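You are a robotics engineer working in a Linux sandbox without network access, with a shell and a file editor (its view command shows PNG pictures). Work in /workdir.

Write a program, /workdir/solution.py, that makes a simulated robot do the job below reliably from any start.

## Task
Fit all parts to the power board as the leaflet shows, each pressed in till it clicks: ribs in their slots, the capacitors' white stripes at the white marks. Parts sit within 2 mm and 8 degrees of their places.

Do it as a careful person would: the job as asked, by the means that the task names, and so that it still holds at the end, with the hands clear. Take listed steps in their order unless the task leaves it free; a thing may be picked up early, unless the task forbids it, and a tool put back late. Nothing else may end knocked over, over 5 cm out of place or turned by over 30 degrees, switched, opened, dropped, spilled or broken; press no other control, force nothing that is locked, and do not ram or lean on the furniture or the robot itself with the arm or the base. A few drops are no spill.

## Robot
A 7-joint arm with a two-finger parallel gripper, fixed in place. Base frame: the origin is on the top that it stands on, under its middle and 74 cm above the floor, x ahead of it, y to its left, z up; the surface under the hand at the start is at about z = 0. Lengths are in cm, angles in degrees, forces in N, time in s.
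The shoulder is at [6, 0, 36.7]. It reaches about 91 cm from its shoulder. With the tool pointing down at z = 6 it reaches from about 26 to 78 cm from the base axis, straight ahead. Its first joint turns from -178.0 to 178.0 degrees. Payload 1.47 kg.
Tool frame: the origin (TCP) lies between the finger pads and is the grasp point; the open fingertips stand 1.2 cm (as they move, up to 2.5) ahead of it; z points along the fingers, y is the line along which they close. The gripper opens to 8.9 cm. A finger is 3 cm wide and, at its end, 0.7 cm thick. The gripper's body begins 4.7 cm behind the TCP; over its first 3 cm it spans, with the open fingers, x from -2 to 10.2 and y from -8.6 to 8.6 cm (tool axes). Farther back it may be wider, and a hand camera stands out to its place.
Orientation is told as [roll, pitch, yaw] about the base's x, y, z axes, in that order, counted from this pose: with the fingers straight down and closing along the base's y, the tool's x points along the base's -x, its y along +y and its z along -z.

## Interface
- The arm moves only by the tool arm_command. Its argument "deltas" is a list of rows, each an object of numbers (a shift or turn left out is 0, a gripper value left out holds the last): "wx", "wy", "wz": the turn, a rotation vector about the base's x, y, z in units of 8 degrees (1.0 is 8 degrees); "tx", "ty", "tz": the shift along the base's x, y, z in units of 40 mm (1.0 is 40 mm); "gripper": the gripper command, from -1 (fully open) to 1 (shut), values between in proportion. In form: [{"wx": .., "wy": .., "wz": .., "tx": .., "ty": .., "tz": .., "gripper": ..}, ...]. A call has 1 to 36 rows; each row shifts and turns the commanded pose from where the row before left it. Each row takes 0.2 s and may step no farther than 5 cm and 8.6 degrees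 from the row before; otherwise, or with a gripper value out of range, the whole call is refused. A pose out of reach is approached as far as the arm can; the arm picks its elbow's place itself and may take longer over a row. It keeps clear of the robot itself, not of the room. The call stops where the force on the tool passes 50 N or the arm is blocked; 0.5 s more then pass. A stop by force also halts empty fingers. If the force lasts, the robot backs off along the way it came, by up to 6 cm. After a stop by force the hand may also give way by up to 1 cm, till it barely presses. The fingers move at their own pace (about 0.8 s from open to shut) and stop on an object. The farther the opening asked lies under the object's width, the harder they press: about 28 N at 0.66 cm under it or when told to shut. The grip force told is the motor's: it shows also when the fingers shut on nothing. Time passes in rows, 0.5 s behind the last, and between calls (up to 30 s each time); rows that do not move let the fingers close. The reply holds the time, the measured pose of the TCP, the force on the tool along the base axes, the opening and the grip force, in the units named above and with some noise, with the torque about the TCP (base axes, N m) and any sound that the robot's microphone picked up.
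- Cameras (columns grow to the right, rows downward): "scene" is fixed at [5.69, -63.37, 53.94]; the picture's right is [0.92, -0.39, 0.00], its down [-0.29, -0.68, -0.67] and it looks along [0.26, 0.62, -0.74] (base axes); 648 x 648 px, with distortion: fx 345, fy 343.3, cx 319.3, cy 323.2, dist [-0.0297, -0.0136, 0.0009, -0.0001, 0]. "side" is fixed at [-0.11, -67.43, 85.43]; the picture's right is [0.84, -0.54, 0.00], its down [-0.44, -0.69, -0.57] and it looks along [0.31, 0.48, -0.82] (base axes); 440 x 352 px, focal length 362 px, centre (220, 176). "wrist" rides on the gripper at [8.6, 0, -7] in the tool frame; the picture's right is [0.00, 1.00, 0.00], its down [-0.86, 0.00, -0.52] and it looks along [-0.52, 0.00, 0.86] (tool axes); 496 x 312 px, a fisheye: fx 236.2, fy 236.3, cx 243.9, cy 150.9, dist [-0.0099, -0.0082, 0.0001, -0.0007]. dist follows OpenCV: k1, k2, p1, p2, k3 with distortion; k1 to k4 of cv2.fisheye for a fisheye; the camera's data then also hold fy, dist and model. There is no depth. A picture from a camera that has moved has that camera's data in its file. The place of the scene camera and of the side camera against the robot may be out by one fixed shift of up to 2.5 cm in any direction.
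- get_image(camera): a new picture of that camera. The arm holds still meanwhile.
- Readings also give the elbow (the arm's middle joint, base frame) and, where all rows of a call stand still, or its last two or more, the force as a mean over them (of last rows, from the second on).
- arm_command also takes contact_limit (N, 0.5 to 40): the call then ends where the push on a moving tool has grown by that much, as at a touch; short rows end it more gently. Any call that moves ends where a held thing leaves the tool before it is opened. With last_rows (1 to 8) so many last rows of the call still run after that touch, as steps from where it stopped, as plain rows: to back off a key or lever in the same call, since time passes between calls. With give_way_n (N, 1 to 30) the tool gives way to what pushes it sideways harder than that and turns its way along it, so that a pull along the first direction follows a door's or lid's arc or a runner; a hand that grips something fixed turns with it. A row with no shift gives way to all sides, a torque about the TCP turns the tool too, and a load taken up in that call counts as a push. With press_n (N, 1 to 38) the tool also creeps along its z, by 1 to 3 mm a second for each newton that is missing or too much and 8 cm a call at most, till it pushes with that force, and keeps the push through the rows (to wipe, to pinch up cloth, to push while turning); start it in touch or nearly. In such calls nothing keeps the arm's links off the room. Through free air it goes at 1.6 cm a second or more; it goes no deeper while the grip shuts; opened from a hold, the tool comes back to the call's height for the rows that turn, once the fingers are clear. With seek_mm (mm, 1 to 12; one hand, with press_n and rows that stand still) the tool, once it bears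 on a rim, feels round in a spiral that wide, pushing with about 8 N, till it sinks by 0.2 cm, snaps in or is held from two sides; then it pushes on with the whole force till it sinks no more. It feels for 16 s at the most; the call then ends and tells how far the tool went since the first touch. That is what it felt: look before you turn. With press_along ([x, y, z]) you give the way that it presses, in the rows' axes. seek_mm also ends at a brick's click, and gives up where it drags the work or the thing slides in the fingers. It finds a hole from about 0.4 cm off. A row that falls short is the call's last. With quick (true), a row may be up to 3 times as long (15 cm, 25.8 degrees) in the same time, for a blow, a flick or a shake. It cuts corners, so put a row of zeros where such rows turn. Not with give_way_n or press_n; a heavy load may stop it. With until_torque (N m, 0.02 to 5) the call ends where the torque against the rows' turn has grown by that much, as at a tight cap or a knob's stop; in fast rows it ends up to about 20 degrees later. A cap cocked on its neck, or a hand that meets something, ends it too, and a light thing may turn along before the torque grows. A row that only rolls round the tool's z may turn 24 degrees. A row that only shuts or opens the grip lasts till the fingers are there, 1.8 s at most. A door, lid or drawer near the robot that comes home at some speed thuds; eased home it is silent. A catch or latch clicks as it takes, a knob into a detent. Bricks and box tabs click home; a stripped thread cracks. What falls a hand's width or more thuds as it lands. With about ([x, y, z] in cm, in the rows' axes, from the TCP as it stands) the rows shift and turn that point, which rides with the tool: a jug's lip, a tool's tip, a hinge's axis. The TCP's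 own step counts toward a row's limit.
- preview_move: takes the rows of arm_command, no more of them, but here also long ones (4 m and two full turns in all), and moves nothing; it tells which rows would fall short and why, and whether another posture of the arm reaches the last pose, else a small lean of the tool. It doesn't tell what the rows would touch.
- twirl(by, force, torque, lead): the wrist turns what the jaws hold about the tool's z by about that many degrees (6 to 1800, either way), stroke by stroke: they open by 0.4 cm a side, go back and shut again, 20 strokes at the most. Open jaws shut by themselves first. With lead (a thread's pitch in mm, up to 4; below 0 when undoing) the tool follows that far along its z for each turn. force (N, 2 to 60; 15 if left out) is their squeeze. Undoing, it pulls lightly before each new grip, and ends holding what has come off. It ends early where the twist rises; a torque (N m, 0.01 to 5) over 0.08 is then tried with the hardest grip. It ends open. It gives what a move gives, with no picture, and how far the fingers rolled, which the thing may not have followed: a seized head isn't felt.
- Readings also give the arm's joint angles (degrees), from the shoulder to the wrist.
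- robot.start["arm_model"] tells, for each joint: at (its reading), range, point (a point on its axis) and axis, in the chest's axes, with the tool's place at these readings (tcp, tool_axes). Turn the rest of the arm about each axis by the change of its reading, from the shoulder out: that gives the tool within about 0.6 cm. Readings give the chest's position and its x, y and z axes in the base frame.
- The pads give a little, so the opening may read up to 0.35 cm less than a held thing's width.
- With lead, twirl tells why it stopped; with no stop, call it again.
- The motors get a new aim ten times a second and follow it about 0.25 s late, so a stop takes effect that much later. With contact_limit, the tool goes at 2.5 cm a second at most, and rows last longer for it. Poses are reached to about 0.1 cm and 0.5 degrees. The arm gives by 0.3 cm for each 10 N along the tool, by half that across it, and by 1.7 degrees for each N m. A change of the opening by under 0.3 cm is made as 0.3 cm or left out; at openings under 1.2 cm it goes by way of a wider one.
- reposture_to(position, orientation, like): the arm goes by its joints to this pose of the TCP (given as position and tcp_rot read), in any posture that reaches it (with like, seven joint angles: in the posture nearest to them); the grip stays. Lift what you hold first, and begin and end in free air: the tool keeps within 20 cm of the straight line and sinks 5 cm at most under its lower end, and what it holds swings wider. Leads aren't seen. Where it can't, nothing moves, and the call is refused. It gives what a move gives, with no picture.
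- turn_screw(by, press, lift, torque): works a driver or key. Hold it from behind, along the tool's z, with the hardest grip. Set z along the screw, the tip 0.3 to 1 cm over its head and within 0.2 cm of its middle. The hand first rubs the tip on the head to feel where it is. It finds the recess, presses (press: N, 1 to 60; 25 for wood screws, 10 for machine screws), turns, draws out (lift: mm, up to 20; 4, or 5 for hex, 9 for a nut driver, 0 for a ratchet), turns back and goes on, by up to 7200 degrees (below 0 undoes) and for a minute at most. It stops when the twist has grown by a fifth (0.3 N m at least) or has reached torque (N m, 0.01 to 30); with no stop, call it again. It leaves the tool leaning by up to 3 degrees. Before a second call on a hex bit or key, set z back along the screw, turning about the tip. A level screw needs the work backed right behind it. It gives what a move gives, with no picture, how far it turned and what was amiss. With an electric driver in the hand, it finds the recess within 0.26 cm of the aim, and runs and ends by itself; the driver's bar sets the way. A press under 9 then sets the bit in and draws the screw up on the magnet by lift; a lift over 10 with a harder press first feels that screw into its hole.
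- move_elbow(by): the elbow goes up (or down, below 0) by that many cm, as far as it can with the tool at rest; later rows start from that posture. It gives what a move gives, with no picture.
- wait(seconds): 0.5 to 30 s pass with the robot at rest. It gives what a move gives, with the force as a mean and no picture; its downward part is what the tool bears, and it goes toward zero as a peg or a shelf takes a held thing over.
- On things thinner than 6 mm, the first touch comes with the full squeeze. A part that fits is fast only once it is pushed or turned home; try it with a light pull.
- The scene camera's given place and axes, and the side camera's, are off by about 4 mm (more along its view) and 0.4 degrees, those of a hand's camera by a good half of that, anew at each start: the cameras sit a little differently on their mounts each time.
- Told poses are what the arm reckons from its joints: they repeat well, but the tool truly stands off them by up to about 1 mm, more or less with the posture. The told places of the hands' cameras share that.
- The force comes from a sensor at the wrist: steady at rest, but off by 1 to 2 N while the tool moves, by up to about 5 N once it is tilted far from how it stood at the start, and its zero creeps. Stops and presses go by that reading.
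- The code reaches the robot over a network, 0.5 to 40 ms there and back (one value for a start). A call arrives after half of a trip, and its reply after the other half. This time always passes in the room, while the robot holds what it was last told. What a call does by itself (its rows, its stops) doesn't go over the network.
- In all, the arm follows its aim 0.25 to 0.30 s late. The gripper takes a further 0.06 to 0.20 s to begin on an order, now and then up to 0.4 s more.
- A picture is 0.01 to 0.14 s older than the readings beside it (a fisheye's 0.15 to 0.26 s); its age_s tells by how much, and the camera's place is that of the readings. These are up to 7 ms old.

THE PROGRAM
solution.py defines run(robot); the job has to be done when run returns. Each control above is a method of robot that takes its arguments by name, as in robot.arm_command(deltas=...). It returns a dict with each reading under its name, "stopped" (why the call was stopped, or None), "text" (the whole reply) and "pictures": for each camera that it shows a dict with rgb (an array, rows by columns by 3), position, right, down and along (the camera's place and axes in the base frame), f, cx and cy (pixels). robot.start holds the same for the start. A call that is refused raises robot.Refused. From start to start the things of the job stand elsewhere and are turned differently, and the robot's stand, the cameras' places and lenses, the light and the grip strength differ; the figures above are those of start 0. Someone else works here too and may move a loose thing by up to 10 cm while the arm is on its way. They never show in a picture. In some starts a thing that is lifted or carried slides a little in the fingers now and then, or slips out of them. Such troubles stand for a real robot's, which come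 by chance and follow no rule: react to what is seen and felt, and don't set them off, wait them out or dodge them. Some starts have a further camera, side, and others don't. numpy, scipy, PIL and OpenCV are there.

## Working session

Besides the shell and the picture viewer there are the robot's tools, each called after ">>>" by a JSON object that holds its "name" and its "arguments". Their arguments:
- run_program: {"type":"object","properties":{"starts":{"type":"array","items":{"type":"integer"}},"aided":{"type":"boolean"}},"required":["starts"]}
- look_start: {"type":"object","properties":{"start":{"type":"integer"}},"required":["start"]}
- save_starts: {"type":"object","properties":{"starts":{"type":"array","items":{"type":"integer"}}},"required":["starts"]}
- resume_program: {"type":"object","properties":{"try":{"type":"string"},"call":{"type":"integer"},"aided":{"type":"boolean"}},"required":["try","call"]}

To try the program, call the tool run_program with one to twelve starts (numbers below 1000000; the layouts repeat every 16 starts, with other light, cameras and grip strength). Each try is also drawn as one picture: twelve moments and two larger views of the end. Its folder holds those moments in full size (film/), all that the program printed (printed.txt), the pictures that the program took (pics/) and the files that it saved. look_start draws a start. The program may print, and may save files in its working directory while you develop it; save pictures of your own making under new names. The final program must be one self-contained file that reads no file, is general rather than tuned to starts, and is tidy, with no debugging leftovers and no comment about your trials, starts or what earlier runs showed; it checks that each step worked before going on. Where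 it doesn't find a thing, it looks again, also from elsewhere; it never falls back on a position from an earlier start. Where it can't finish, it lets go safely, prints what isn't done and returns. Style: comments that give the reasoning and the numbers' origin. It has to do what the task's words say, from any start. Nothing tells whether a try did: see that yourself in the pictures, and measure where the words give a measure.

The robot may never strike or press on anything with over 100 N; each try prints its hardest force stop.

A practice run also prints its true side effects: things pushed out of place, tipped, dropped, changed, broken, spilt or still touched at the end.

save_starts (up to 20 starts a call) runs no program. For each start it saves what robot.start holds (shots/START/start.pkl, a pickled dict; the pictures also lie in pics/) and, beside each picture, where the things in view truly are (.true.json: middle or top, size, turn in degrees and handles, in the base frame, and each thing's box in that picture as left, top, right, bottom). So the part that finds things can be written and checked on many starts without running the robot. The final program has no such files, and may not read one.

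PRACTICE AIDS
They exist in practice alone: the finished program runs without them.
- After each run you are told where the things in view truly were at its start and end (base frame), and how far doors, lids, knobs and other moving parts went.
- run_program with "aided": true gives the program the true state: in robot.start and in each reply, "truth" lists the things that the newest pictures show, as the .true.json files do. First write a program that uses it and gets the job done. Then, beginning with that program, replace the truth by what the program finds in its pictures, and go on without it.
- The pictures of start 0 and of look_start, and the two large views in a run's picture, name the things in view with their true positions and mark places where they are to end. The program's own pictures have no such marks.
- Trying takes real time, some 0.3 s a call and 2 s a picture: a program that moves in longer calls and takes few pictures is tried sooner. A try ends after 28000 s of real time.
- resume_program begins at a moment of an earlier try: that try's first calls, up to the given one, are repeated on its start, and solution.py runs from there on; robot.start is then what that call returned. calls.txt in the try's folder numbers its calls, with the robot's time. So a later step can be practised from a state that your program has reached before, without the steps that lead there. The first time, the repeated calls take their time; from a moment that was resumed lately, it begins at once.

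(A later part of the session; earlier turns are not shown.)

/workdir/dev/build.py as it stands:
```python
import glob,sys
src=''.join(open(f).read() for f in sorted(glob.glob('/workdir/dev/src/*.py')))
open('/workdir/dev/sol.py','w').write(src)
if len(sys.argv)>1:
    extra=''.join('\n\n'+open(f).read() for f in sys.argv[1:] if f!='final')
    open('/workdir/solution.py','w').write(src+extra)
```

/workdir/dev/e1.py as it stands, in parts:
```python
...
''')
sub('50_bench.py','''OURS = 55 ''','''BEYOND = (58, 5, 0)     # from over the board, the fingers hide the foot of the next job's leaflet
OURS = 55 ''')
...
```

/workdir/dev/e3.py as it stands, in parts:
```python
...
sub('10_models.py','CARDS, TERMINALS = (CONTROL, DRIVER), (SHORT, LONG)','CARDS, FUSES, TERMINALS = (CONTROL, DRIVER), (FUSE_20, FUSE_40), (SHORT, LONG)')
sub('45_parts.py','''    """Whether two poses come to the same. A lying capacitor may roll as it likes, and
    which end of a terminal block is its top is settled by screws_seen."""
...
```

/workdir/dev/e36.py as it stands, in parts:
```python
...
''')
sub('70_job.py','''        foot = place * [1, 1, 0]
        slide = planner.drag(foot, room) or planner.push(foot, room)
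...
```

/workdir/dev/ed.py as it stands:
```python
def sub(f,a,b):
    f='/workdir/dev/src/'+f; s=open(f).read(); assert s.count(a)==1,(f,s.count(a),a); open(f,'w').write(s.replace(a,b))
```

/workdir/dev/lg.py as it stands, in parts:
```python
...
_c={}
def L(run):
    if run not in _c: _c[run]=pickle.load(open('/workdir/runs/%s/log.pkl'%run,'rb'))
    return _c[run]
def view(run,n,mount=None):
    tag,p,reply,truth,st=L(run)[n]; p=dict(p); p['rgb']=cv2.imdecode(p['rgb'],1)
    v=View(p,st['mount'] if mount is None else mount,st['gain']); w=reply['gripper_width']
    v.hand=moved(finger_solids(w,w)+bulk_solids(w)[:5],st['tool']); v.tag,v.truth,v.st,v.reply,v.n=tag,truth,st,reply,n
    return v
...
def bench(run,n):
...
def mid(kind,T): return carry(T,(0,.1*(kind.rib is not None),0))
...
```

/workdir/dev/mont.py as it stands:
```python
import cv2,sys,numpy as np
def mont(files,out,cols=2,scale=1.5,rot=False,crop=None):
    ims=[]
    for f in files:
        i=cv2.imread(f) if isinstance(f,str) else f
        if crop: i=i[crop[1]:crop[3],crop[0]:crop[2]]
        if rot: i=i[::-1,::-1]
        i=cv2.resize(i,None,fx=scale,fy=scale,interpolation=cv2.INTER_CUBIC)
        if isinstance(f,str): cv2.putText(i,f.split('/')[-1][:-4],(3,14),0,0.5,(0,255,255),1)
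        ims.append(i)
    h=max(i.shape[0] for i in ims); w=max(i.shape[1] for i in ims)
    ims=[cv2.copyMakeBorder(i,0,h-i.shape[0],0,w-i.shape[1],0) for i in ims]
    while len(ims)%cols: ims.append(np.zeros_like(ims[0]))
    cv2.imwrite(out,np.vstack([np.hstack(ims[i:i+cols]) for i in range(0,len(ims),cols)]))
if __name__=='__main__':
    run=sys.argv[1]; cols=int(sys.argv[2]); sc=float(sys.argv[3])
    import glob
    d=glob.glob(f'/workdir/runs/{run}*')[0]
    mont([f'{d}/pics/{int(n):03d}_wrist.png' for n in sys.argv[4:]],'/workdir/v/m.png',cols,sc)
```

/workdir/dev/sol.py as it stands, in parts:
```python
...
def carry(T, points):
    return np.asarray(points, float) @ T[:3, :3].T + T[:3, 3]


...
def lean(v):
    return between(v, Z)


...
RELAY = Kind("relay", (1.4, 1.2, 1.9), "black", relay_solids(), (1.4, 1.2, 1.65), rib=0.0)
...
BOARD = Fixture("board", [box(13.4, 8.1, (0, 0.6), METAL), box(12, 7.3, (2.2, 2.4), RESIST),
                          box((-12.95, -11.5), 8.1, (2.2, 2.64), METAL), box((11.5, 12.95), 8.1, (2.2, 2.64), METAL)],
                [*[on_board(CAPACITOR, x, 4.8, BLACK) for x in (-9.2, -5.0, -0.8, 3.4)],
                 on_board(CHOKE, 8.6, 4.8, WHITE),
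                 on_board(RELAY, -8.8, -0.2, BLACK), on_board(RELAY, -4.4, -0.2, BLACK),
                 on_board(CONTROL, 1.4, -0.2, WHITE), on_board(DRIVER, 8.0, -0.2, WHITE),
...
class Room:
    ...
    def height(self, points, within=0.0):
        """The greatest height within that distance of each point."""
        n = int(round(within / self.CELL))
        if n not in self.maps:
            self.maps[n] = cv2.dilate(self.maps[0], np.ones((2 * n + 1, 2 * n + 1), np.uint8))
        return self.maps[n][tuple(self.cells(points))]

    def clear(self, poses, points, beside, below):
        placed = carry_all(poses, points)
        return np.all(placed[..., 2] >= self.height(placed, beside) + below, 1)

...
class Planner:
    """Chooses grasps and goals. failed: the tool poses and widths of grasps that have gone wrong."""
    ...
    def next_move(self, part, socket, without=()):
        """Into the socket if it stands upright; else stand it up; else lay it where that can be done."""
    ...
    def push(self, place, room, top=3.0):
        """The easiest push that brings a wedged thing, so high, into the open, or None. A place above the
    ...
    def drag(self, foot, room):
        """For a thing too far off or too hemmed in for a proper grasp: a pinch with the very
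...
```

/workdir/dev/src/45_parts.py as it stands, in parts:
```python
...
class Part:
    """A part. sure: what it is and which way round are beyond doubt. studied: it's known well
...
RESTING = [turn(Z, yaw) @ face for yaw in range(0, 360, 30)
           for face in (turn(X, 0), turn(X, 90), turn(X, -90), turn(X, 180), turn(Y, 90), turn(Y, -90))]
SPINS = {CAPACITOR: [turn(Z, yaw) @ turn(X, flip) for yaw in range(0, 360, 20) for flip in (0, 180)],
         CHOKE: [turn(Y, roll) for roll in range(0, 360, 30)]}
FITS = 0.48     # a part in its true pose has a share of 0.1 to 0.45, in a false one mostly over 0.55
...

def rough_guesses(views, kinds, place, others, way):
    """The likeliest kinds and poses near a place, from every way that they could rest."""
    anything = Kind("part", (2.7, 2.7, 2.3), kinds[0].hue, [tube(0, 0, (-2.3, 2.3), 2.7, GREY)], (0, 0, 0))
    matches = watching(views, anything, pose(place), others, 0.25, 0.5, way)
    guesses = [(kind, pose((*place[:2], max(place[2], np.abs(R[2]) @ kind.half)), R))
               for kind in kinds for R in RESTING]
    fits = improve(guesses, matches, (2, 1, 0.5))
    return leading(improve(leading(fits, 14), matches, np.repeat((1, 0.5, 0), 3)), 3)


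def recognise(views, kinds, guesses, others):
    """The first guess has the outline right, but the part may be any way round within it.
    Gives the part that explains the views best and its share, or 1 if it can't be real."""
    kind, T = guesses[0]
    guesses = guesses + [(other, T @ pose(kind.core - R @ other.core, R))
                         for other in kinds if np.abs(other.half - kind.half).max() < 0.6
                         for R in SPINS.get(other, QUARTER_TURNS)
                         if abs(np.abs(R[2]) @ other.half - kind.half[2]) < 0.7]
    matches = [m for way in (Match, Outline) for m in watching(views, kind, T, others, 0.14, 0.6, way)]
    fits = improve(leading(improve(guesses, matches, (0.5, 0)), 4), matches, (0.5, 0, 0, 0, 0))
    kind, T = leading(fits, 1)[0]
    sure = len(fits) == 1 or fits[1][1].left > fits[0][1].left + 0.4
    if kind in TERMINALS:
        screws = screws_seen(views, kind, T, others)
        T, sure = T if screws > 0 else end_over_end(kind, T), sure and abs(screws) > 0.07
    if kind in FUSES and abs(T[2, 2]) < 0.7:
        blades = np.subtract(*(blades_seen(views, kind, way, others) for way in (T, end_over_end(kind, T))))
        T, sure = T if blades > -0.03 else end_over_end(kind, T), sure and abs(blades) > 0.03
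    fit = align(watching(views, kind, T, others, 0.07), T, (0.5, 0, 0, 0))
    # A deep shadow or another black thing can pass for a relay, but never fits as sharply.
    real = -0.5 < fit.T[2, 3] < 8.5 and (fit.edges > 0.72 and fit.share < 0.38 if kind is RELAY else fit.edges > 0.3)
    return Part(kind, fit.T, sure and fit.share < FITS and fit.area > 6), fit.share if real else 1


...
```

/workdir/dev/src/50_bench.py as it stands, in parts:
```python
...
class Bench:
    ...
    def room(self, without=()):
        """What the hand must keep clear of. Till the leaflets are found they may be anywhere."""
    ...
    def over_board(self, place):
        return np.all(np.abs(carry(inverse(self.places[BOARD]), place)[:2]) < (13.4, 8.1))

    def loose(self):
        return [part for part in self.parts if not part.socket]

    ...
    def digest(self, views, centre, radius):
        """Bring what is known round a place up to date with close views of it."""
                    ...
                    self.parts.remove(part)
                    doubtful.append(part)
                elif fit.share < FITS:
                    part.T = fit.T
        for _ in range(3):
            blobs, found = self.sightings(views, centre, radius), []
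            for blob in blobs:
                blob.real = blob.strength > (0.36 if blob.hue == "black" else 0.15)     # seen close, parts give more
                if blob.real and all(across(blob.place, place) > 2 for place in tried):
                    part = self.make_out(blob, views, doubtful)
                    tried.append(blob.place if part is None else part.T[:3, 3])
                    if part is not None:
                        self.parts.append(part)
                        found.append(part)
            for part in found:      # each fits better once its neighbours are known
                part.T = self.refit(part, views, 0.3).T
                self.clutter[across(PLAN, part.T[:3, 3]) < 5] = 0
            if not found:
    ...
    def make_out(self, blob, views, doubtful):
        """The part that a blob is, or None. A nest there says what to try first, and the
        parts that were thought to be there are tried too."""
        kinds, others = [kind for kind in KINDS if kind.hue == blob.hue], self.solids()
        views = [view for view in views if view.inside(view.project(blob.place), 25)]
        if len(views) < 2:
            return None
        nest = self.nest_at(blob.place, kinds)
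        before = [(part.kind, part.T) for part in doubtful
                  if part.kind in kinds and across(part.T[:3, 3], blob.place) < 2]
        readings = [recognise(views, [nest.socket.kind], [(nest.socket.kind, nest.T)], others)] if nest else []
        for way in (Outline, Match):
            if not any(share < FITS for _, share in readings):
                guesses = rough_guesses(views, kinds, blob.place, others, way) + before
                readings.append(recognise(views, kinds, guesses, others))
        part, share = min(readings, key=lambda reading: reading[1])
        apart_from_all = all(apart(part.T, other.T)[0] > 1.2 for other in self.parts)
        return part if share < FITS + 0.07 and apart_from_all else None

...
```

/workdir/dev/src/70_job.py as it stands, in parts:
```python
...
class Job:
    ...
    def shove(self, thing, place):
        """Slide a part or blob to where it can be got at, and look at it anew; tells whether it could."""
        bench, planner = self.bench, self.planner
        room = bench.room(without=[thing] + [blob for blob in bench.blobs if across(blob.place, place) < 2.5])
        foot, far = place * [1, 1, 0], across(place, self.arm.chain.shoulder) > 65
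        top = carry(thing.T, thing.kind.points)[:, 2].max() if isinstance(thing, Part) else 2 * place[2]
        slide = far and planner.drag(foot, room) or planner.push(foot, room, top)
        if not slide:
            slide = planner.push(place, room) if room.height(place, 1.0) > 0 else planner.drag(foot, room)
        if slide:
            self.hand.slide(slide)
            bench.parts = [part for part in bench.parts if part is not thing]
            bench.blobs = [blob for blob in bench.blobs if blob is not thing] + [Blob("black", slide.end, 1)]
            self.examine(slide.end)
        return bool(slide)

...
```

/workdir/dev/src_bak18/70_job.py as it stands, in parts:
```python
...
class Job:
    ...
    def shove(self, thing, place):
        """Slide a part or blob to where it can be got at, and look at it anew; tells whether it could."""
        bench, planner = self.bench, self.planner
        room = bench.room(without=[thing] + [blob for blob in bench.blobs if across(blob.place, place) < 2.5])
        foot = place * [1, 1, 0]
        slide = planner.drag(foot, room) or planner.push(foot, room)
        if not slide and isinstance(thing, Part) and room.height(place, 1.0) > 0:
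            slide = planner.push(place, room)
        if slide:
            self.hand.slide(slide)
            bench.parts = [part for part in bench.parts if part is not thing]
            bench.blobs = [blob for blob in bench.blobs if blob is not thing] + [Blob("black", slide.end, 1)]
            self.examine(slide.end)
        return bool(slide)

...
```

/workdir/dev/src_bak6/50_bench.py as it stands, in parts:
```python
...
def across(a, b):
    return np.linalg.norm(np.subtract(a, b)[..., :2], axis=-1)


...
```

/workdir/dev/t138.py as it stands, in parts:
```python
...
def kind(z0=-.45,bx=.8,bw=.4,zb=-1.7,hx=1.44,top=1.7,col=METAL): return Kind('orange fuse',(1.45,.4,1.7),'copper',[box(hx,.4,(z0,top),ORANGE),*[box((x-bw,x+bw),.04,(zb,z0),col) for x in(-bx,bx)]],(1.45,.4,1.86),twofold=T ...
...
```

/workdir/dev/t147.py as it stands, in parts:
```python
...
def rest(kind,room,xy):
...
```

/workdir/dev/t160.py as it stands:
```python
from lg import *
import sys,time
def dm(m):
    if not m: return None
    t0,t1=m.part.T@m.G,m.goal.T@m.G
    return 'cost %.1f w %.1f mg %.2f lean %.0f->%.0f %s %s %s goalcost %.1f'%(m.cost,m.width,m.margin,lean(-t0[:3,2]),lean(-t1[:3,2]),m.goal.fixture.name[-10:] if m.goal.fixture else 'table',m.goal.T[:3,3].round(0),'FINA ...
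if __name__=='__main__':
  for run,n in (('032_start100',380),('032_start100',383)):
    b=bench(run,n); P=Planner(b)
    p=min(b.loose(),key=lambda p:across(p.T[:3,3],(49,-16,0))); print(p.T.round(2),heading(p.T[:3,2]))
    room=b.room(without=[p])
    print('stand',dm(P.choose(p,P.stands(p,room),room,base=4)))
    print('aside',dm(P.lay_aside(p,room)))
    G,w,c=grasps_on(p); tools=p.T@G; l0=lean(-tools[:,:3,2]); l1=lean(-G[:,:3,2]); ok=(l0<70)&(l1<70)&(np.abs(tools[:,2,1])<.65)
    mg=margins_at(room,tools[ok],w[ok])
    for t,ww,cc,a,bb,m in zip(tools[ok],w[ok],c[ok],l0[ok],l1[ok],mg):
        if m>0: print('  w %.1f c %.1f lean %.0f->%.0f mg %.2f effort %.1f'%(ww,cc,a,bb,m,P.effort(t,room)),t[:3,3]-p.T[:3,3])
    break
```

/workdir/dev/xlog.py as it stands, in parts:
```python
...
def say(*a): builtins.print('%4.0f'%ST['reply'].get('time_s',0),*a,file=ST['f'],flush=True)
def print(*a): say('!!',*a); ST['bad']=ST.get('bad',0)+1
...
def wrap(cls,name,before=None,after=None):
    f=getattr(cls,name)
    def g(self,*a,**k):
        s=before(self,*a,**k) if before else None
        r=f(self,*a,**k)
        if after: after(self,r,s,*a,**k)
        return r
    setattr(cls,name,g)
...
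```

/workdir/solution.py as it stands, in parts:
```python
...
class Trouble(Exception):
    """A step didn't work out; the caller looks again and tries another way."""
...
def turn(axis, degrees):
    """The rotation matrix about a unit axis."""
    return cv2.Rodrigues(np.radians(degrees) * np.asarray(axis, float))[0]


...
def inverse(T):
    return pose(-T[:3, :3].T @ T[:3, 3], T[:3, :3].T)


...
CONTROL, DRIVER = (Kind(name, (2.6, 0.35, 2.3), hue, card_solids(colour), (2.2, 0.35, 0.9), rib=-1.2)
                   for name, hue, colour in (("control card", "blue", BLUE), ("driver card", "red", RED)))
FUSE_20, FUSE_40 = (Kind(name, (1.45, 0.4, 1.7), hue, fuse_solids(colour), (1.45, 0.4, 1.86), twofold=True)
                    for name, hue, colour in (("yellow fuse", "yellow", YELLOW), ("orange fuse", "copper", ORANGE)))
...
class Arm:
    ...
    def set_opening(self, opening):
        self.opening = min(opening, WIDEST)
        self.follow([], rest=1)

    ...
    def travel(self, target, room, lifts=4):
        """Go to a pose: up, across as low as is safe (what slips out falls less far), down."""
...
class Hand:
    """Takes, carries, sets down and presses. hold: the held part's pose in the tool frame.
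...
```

```bash
cd /workdir/dev; cat > e37.py <<'E'
from ed import sub
sub('70_job.py','''        foot, far = place * [1, 1, 0], across(place, self.arm.chain.shoulder) > 65
        top = carry(thing.T, thing.kind.points)[:, 2].max() if isinstance(thing, Part) else 2 * place[2]
        slide = far and planner.drag(foot, room) or planner.push(foot, room, top)
        if not slide:
            slide = planner.push(place, room) if room.height(place, 1.0) > 0 else planner.drag(foot, room)
''','''        foot = place * [1, 1, 0]
        top = carry(thing.T, thing.kind.points)[:, 2].max() if isinstance(thing, Part) else 2 * place[2]
        slide = drag = planner.drag(foot, room)
        if not drag or across(place, self.arm.chain.shoulder) < 65:
            raised = room.height(place, 1.0) > 0
            slide = planner.push(foot, room, top) or raised and planner.push(place, room) or drag
''')
F='45_parts.py'
sub(F,'''SPINS = {''','''TUMBLED = Rotation.random(150, random_state=0).as_matrix()      # on sockets and nests it may lie anyhow
SPINS = {''')
sub(F,'''def rough_guesses(views, kinds, place, others, way):
    """The likeliest kinds and poses near a place, from every way that they could rest."""
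''','''def rough_guesses(views, kinds, place, others, way, rests):
    """The likeliest kinds and poses near a place, from these ways that they could rest."""
''')
sub(F,"for kind in kinds for R in RESTING]","for kind in kinds for R in rests]")
sub(F,'''def recognise(views, kinds, guesses, others):
    """The first guess has the outline right, but the part may be any way round within it.
    Gives the part that explains the views best and its share, or 1 if it can't be real."""
''','''def recognise(views, kinds, guesses, others, dim=False):
    """The first guess has the outline right, but the part may be any way round within it. dim: it lies
    on a dark ground. Gives the part that explains the views best and its share, or 1 if it can't be real."""
''')
sub(F,'''    real = -0.5 < fit.T[2, 3] < 8.5 and (fit.edges > 0.72 and fit.share < 0.38 if kind is RELAY else fit.edges > 0.3)
''','''    sharp = fit.edges > 0.72 - 0.07 * dim and fit.share < 0.38 + 0.04 * dim if kind is RELAY else fit.edges > 0.3
    real = sharp and -0.5 < fit.T[2, 3] < 8.5
''')
F='50_bench.py'
sub(F,'''        for way in (Outline, Match):
            if not any(share < FITS for _, share in readings):
                guesses = rough_guesses(views, kinds, blob.place, others, way) + before
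                readings.append(recognise(views, kinds, guesses, others))
''','''        on_board = self.over_board(blob.place)
        for rests, way in itertools.product((RESTING, TUMBLED)[:2 if on_board else 1], (Outline, Match)):
            if not any(share < FITS for _, share in readings):
                guesses = rough_guesses(views, kinds, blob.place, others, way, rests) + before
                readings.append(recognise(views, kinds, guesses, others, dim=on_board))
''')
sub(F,'''                if blob.real and all(across(blob.place, place) > 2 for place in tried):
''','''                # On the board a part may hardly show, so there a faint blob counts where one has fallen.
                fallen = blob.strength > 0.1 and self.over_board(blob.place) and any(
                    part.kind.hue == blob.hue and across(part.T[:3, 3], blob.place) < 6 for part in doubtful)
                if (blob.real or fallen) and all(across(blob.place, place) > 2 for place in tried):
''')
E
python3 e37.py; python3 build.py; cat > t171.py <<'E'
# the look after a relay has dropped on the board
from t160 import *
import lg
CASES=[('032_start108',[85,86,87]),('032_start114',[106,107,108]),('032_start114',[139,140,141,142]),('032_start114',[155,156,157]),('032_start100',[87,88,89]),('032_start100',[121,122,123,124]),('032_start100',[191,192,193,194])]
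last=None
for run,ns in CASES:
    if run!=last: lg._c.clear(); last=run
    c=[t for t in L(run)[ns[0]][3] if t['name']=='relay' and t['centre'][2]>4.4 and t['tilt']>30][0]; cc=np.array(c['centre']); vs=[view(run,n) for n in ns]; b=bench(run,ns[0])
    d=[p for p in b.loose() if p.kind is RELAY and not p.sure and b.over_board(p.T[:3,3])]; at=d[0].T[:3,3] if d else cc
    t=time.time(); b.digest(vs,at,12.5)
    ps=[p for p in b.loose() if b.over_board(p.T[:3,3])]; P=Planner(b)
    print(run,ns,cc,c['tilt'],[(p.kind.name,(mid(p.kind,p.T)-cc).round(1),round(lean(p.T[:3,2])),bool(p.sure)) for p in ps],'%.0fs'%(time.time()-t),flush=True)
    for p in ps: print('    ',dm(P.next_move(p,BOARD.sockets[6])))
    for x in b.blobs:
        if x.real and b.over_board(x.place):
            t=time.time(); room=b.room(without=[y for y in b.blobs if across(y.place,x.place)<2.5]); sl=P.push(x.place,room)
            print('     blob',x.hue,x.place.round(1),'%.2f'%x.strength,'push',sl and (sl.first[:3,3].round(1),sl.end.round(1)),'%.0fs'%(time.time()-t))
E
python3 t171.py
```

```text
032_start108 [85, 86, 87] [34.7 35.2  5.5] 105 [('relay', array([-0.1,  0.8, -0.3]), 73, True)] 5s
     cost 8.5 w 2.6 mg 0.60 lean 15->60 table [46. 18.  2.] up goalcost 0.5
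032_start114 [106, 107, 108] [ 29.2 -35.3   4.5] 117 [] 20s
     blob black [ 28.6 -35.3   4.8] 0.49 push (array([ 27.9, -39.6,   6.6]), array([ 30.9, -22.5,   1.5])) 1s
032_start114 [139, 140, 141, 142] [ 29.2 -35.3   4.5] 117 [] 25s
     blob black [ 29.1 -35.8   3.6] 0.50 push (array([ 24.6, -35.5,   6.1]), array([ 32.1, -35.3,   1.5])) 3s
032_start114 [155, 156, 157] [ 29.2 -35.3   4.5] 117 [] 20s
     blob black [ 28.3 -35.4   4.4] 0.49 push (array([ 27.5, -39.7,   6.6]), array([ 30.6, -22.6,   1.5])) 1s
032_start100 [87, 88, 89] [ 26.6 -32.    4.7] 155 [] 32s
     blob green [ 33.4 -42.1   5.6] 0.21 push (array([ 30.4, -42.2,   7.4]), array([ 40.5, -44.7,   1.5])) 2s
     blob green [ 23.3 -28.3   4.6] 0.13 push (array([ 21.6, -30.8,   6.7]), array([ 31. , -21.9,   1.5])) 11s
     blob green [ 26.3 -40.3   5.2] 0.12 push (array([ 29.5, -42.2,   6.9]), array([ 23.3, -40.3,   1.5])) 10s
032_start100 [121, 122, 123, 124] [ 26.6 -32.    4.7] 155 [('relay', array([-0.1,  0.1, -0. ]), 155, True)] 46s
     cost 13.6 w 2.4 mg 0.60 lean 35->30 table [ 49. -16.   1.] lying yaw 90 goalcost 2.5
     blob green [ 24.9 -41.7   5.2] 0.21 push (array([ 27.7, -42.3,   7. ]), array([ 14.9, -41.7,   1.5])) 2s
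032_start100 [191, 192, 193, 194] [ 26.6 -32.    4.7] 155 [] 25s
     blob black [ 26.1 -32.5   4.4] 0.61 push (array([ 23.9, -36.3,   6.6]), array([ 32.6, -21.2,   1.5])) 1s
```

```bash
cd /workdir/dev; cat > e38.py <<'E'
from ed import sub
F='45_parts.py'
sub(F,'''    sharp = fit.edges > 0.72 - 0.07 * dim and fit.share < 0.38 + 0.04 * dim if kind is RELAY else fit.edges > 0.3
    real = sharp and -0.5 < fit.T[2, 3] < 8.5
    return Part(kind, fit.T, sure and fit.share < FITS and fit.area > 6), fit.share if real else 1
''','''    sharp = fit.edges > 0.72 and fit.share < 0.38 if kind is RELAY else fit.edges > 0.3
    real = (sharp or dim and fit.edges > 0.65 and fit.share < 0.42) and -0.5 < fit.T[2, 3] < 8.5
    return Part(kind, fit.T, sure and sharp and fit.share < FITS and fit.area > 6), fit.share if real else 1
''')
sub(F,'''dim: it lies
    on a dark ground. Gives''','''dim: it's black
    on a dark ground. Gives''')
F='50_bench.py'
sub(F,'''        on_board = self.over_board(blob.place)
        for rests, way in itertools.product((RESTING, TUMBLED)[:2 if on_board else 1], (Outline, Match)):
''','''        dim = blob.hue == "black" and self.over_board(blob.place)       # a fit finds its way only from close by
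        for rests, way in itertools.product((RESTING, TUMBLED) if dim else (RESTING,), (Outline, Match)):
''')
sub(F,"others, dim=on_board))","others, dim))")
E
python3 e38.py; python3 build.py; awk 'length>120' src/*.py
cp -r src /tmp/src_new; (python3 t88.py 0 1 2 3 4 5 6 7 > /tmp/a.txt & python3 t88.py 8 9 10 11 12 13 14 15 > /tmp/b.txt; wait); cat /tmp/a.txt /tmp/b.txt | cut -c1-200
```

```text
0 15 cap 2F | cap 9U | cap 9U | cap 11L | rin 12U | rel 12U | rel 14L | sho 13L | lon 11L 18s
1 15 cap 9U | cap 11L | cap 12U | cap 11L | rin 11U | rel 9U | rel 13L | sho 12U | lon 12L 10s
2 15 cap 8U | cap 11L | cap 13U | cap 8U | rin 13L | rel 8U | rel 12L | sho 12U | lon 12L 8s
3 15 cap 1F | cap 10L | cap 14L | cap NONE[50. 68.] shove False | rin NONE[45. 52.] shove True | rel 1F | rel 13L | sho 11L | lon 9U 11s
4 15 cap 1F | cap 1F | cap 11L | cap 12U | rin 10U | rel 8U | rel 9U | sho 14L | lon 13L 9s
5 15 cap 1F | cap 8U | cap 11L | cap 12U | rin 19L | rel 8U | rel 8U | sho 11L | lon 12U 8s
6 15 cap 12U | cap 12L | cap 13L | cap 15L | rin 12U | rel 7U | rel 9U | sho 13L | lon 11L 9s
7 15 cap 8U | cap 10L | cap 12U | cap 12U | rin 12U | rel 8U | rel 8U | sho 11L | lon 13L 5s
8 15 cap 8U | cap 11L | cap 12U | cap 13L | rin 13L | rel 8U | rel 9U | sho 12U | lon 12L 16s
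9 15 cap 1F | cap 8U | cap 12L | cap 12U | rin 12L | rel 8U | rel 8U | sho 10U | lon 12L 9s
10 15 cap 14L | cap 11L | cap 15L | cap 17L | rin NONE[59. 21.] shove True | rel 8U | rel 8U | sho 11L | lon 14L 11s
11 15 cap 1F | cap 9U | cap 12U | cap 12L | rin 10U | rel 8U | rel 15L | sho 10U | lon 10U 8s
12 15 cap 3F | cap 10L | cap 13L | cap 14L | rin 10U | rel 8U | rel 14L | sho 7U | lon 11L 8s
13 15 cap 1F | cap 1F | cap 10L | cap 12L | rin 10U | rel 10L | rel 10L | sho 11L | lon 16L 12s
14 15 cap 12L | cap 12U | cap 12L | cap 21L | rin 15L | rel 7U | rel 8U | sho 10U | lon 9U 7s
15 15 cap 1F | cap 8U | cap 12L | cap 15L | rin 12L | rel 8U | rel 9U | sho 14L | lon 12L 9s
```

```bash
cd /workdir/dev; cat build.py | head -30; mkdir -p /tmp/old && cp *.py b88_*.pkl /tmp/old/ && cat src_bak17/*.py > /tmp/old/sol.py && cd /tmp/old && grep -n "sys.path\|import" t_util.py | head -5; (python3 t88.py 0 1 2 3 4 5 6 7 > /tmp/a0.txt & python3 t88.py 8 9 10 11 12 13 14 15 > /tmp/b0.txt; wait); diff <(cat /tmp/a0.txt /tmp/b0.txt | sed 's/ [0-9]*s$//') <(cat /tmp/a.txt /tmp/b.txt | sed 's/ [0-9]*s$//')
```

```text
import glob,sys
src=''.join(open(f).read() for f in sorted(glob.glob('/workdir/dev/src/*.py')))
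open('/workdir/dev/sol.py','w').write(src)
if len(sys.argv)>1:
    extra=''.join('\n\n'+open(f).read() for f in sys.argv[1:] if f!='final')
    open('/workdir/solution.py','w').write(src+extra)
1:import sys; sys.path.insert(0,'/workdir/dev')
2:from sol import *
3:import sol, pickle, time
4:from mont import mont
```

```bash
cd /tmp/old && sed -i "s#/workdir/dev'#/tmp/old'#" t_util.py && python3 -c "import t_util,sol;print(sol.__file__)"; (python3 t88.py 0 1 2 3 4 5 6 7 > /tmp/a0.txt & python3 t88.py 8 9 10 11 12 13 14 15 > /tmp/b0.txt; wait); diff <(cat /tmp/a0.txt /tmp/b0.txt | sed 's/ [0-9]*s$//') <(cat /tmp/a.txt /tmp/b.txt | sed 's/ [0-9]*s$//'); echo diffdone
```

```text
/tmp/old/sol.py
diffdone
```

```bash
cd /workdir/dev; cp -r src src_bak19; cat > xchaos2.py <<'E'
# practice only: cards and fuses alone, each let go once on purpose on its way, to exercise the recovery
CH=np.random.default_rng(int(time.time())); DROPPED={}
ST['gave']=BOARD.sockets[:7]+BOARD.sockets[13:]
_take=Hand.take
def _ctake(s,move):
    _take(s,move); kind=move.part.kind; a=s.arm
    quota={FUSE_20:1,FUSE_40:2,CONTROL:1,DRIVER:0}.get(kind,0)
    key=(kind,sum(p.kind is kind and bool(p.socket) for p in s.bench.parts))
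    if not move.goal.final or key in DROPPED or key[1]>=quota: return
    DROPPED[key]=1; room=s.bench.room()
    share=CH.uniform(0,.6); T=move.part.T.copy(); T[:3,3]+=share*(move.goal.T-move.part.T)[:3,3]+turn(Z,CH.uniform(0,360))@X*CH.uniform(1.5,4)
    T[2,3]=room.height(T[:3,3],3)+kind.half[2]+CH.uniform(2.5,5)
    try: a.travel(T@inverse(s.hold),room)
    except Trouble as t: say('chaos: no way',t); return
    say('CHAOS DROP',kind.name,T[:3,3]); a.set_opening(a.width+1.5); a.set_opening(0)
    raise Trouble('dropped on purpose')
Hand.take=_ctake
def _fill3(s,r,b,*a):
    if ST['reply']['time_s']>2000: raise RuntimeError('too long')
wrap(Job,'examine',None,_fill3)
E
python3 build.py xlog.py xchaos2.py
```

```text
(no output)
```

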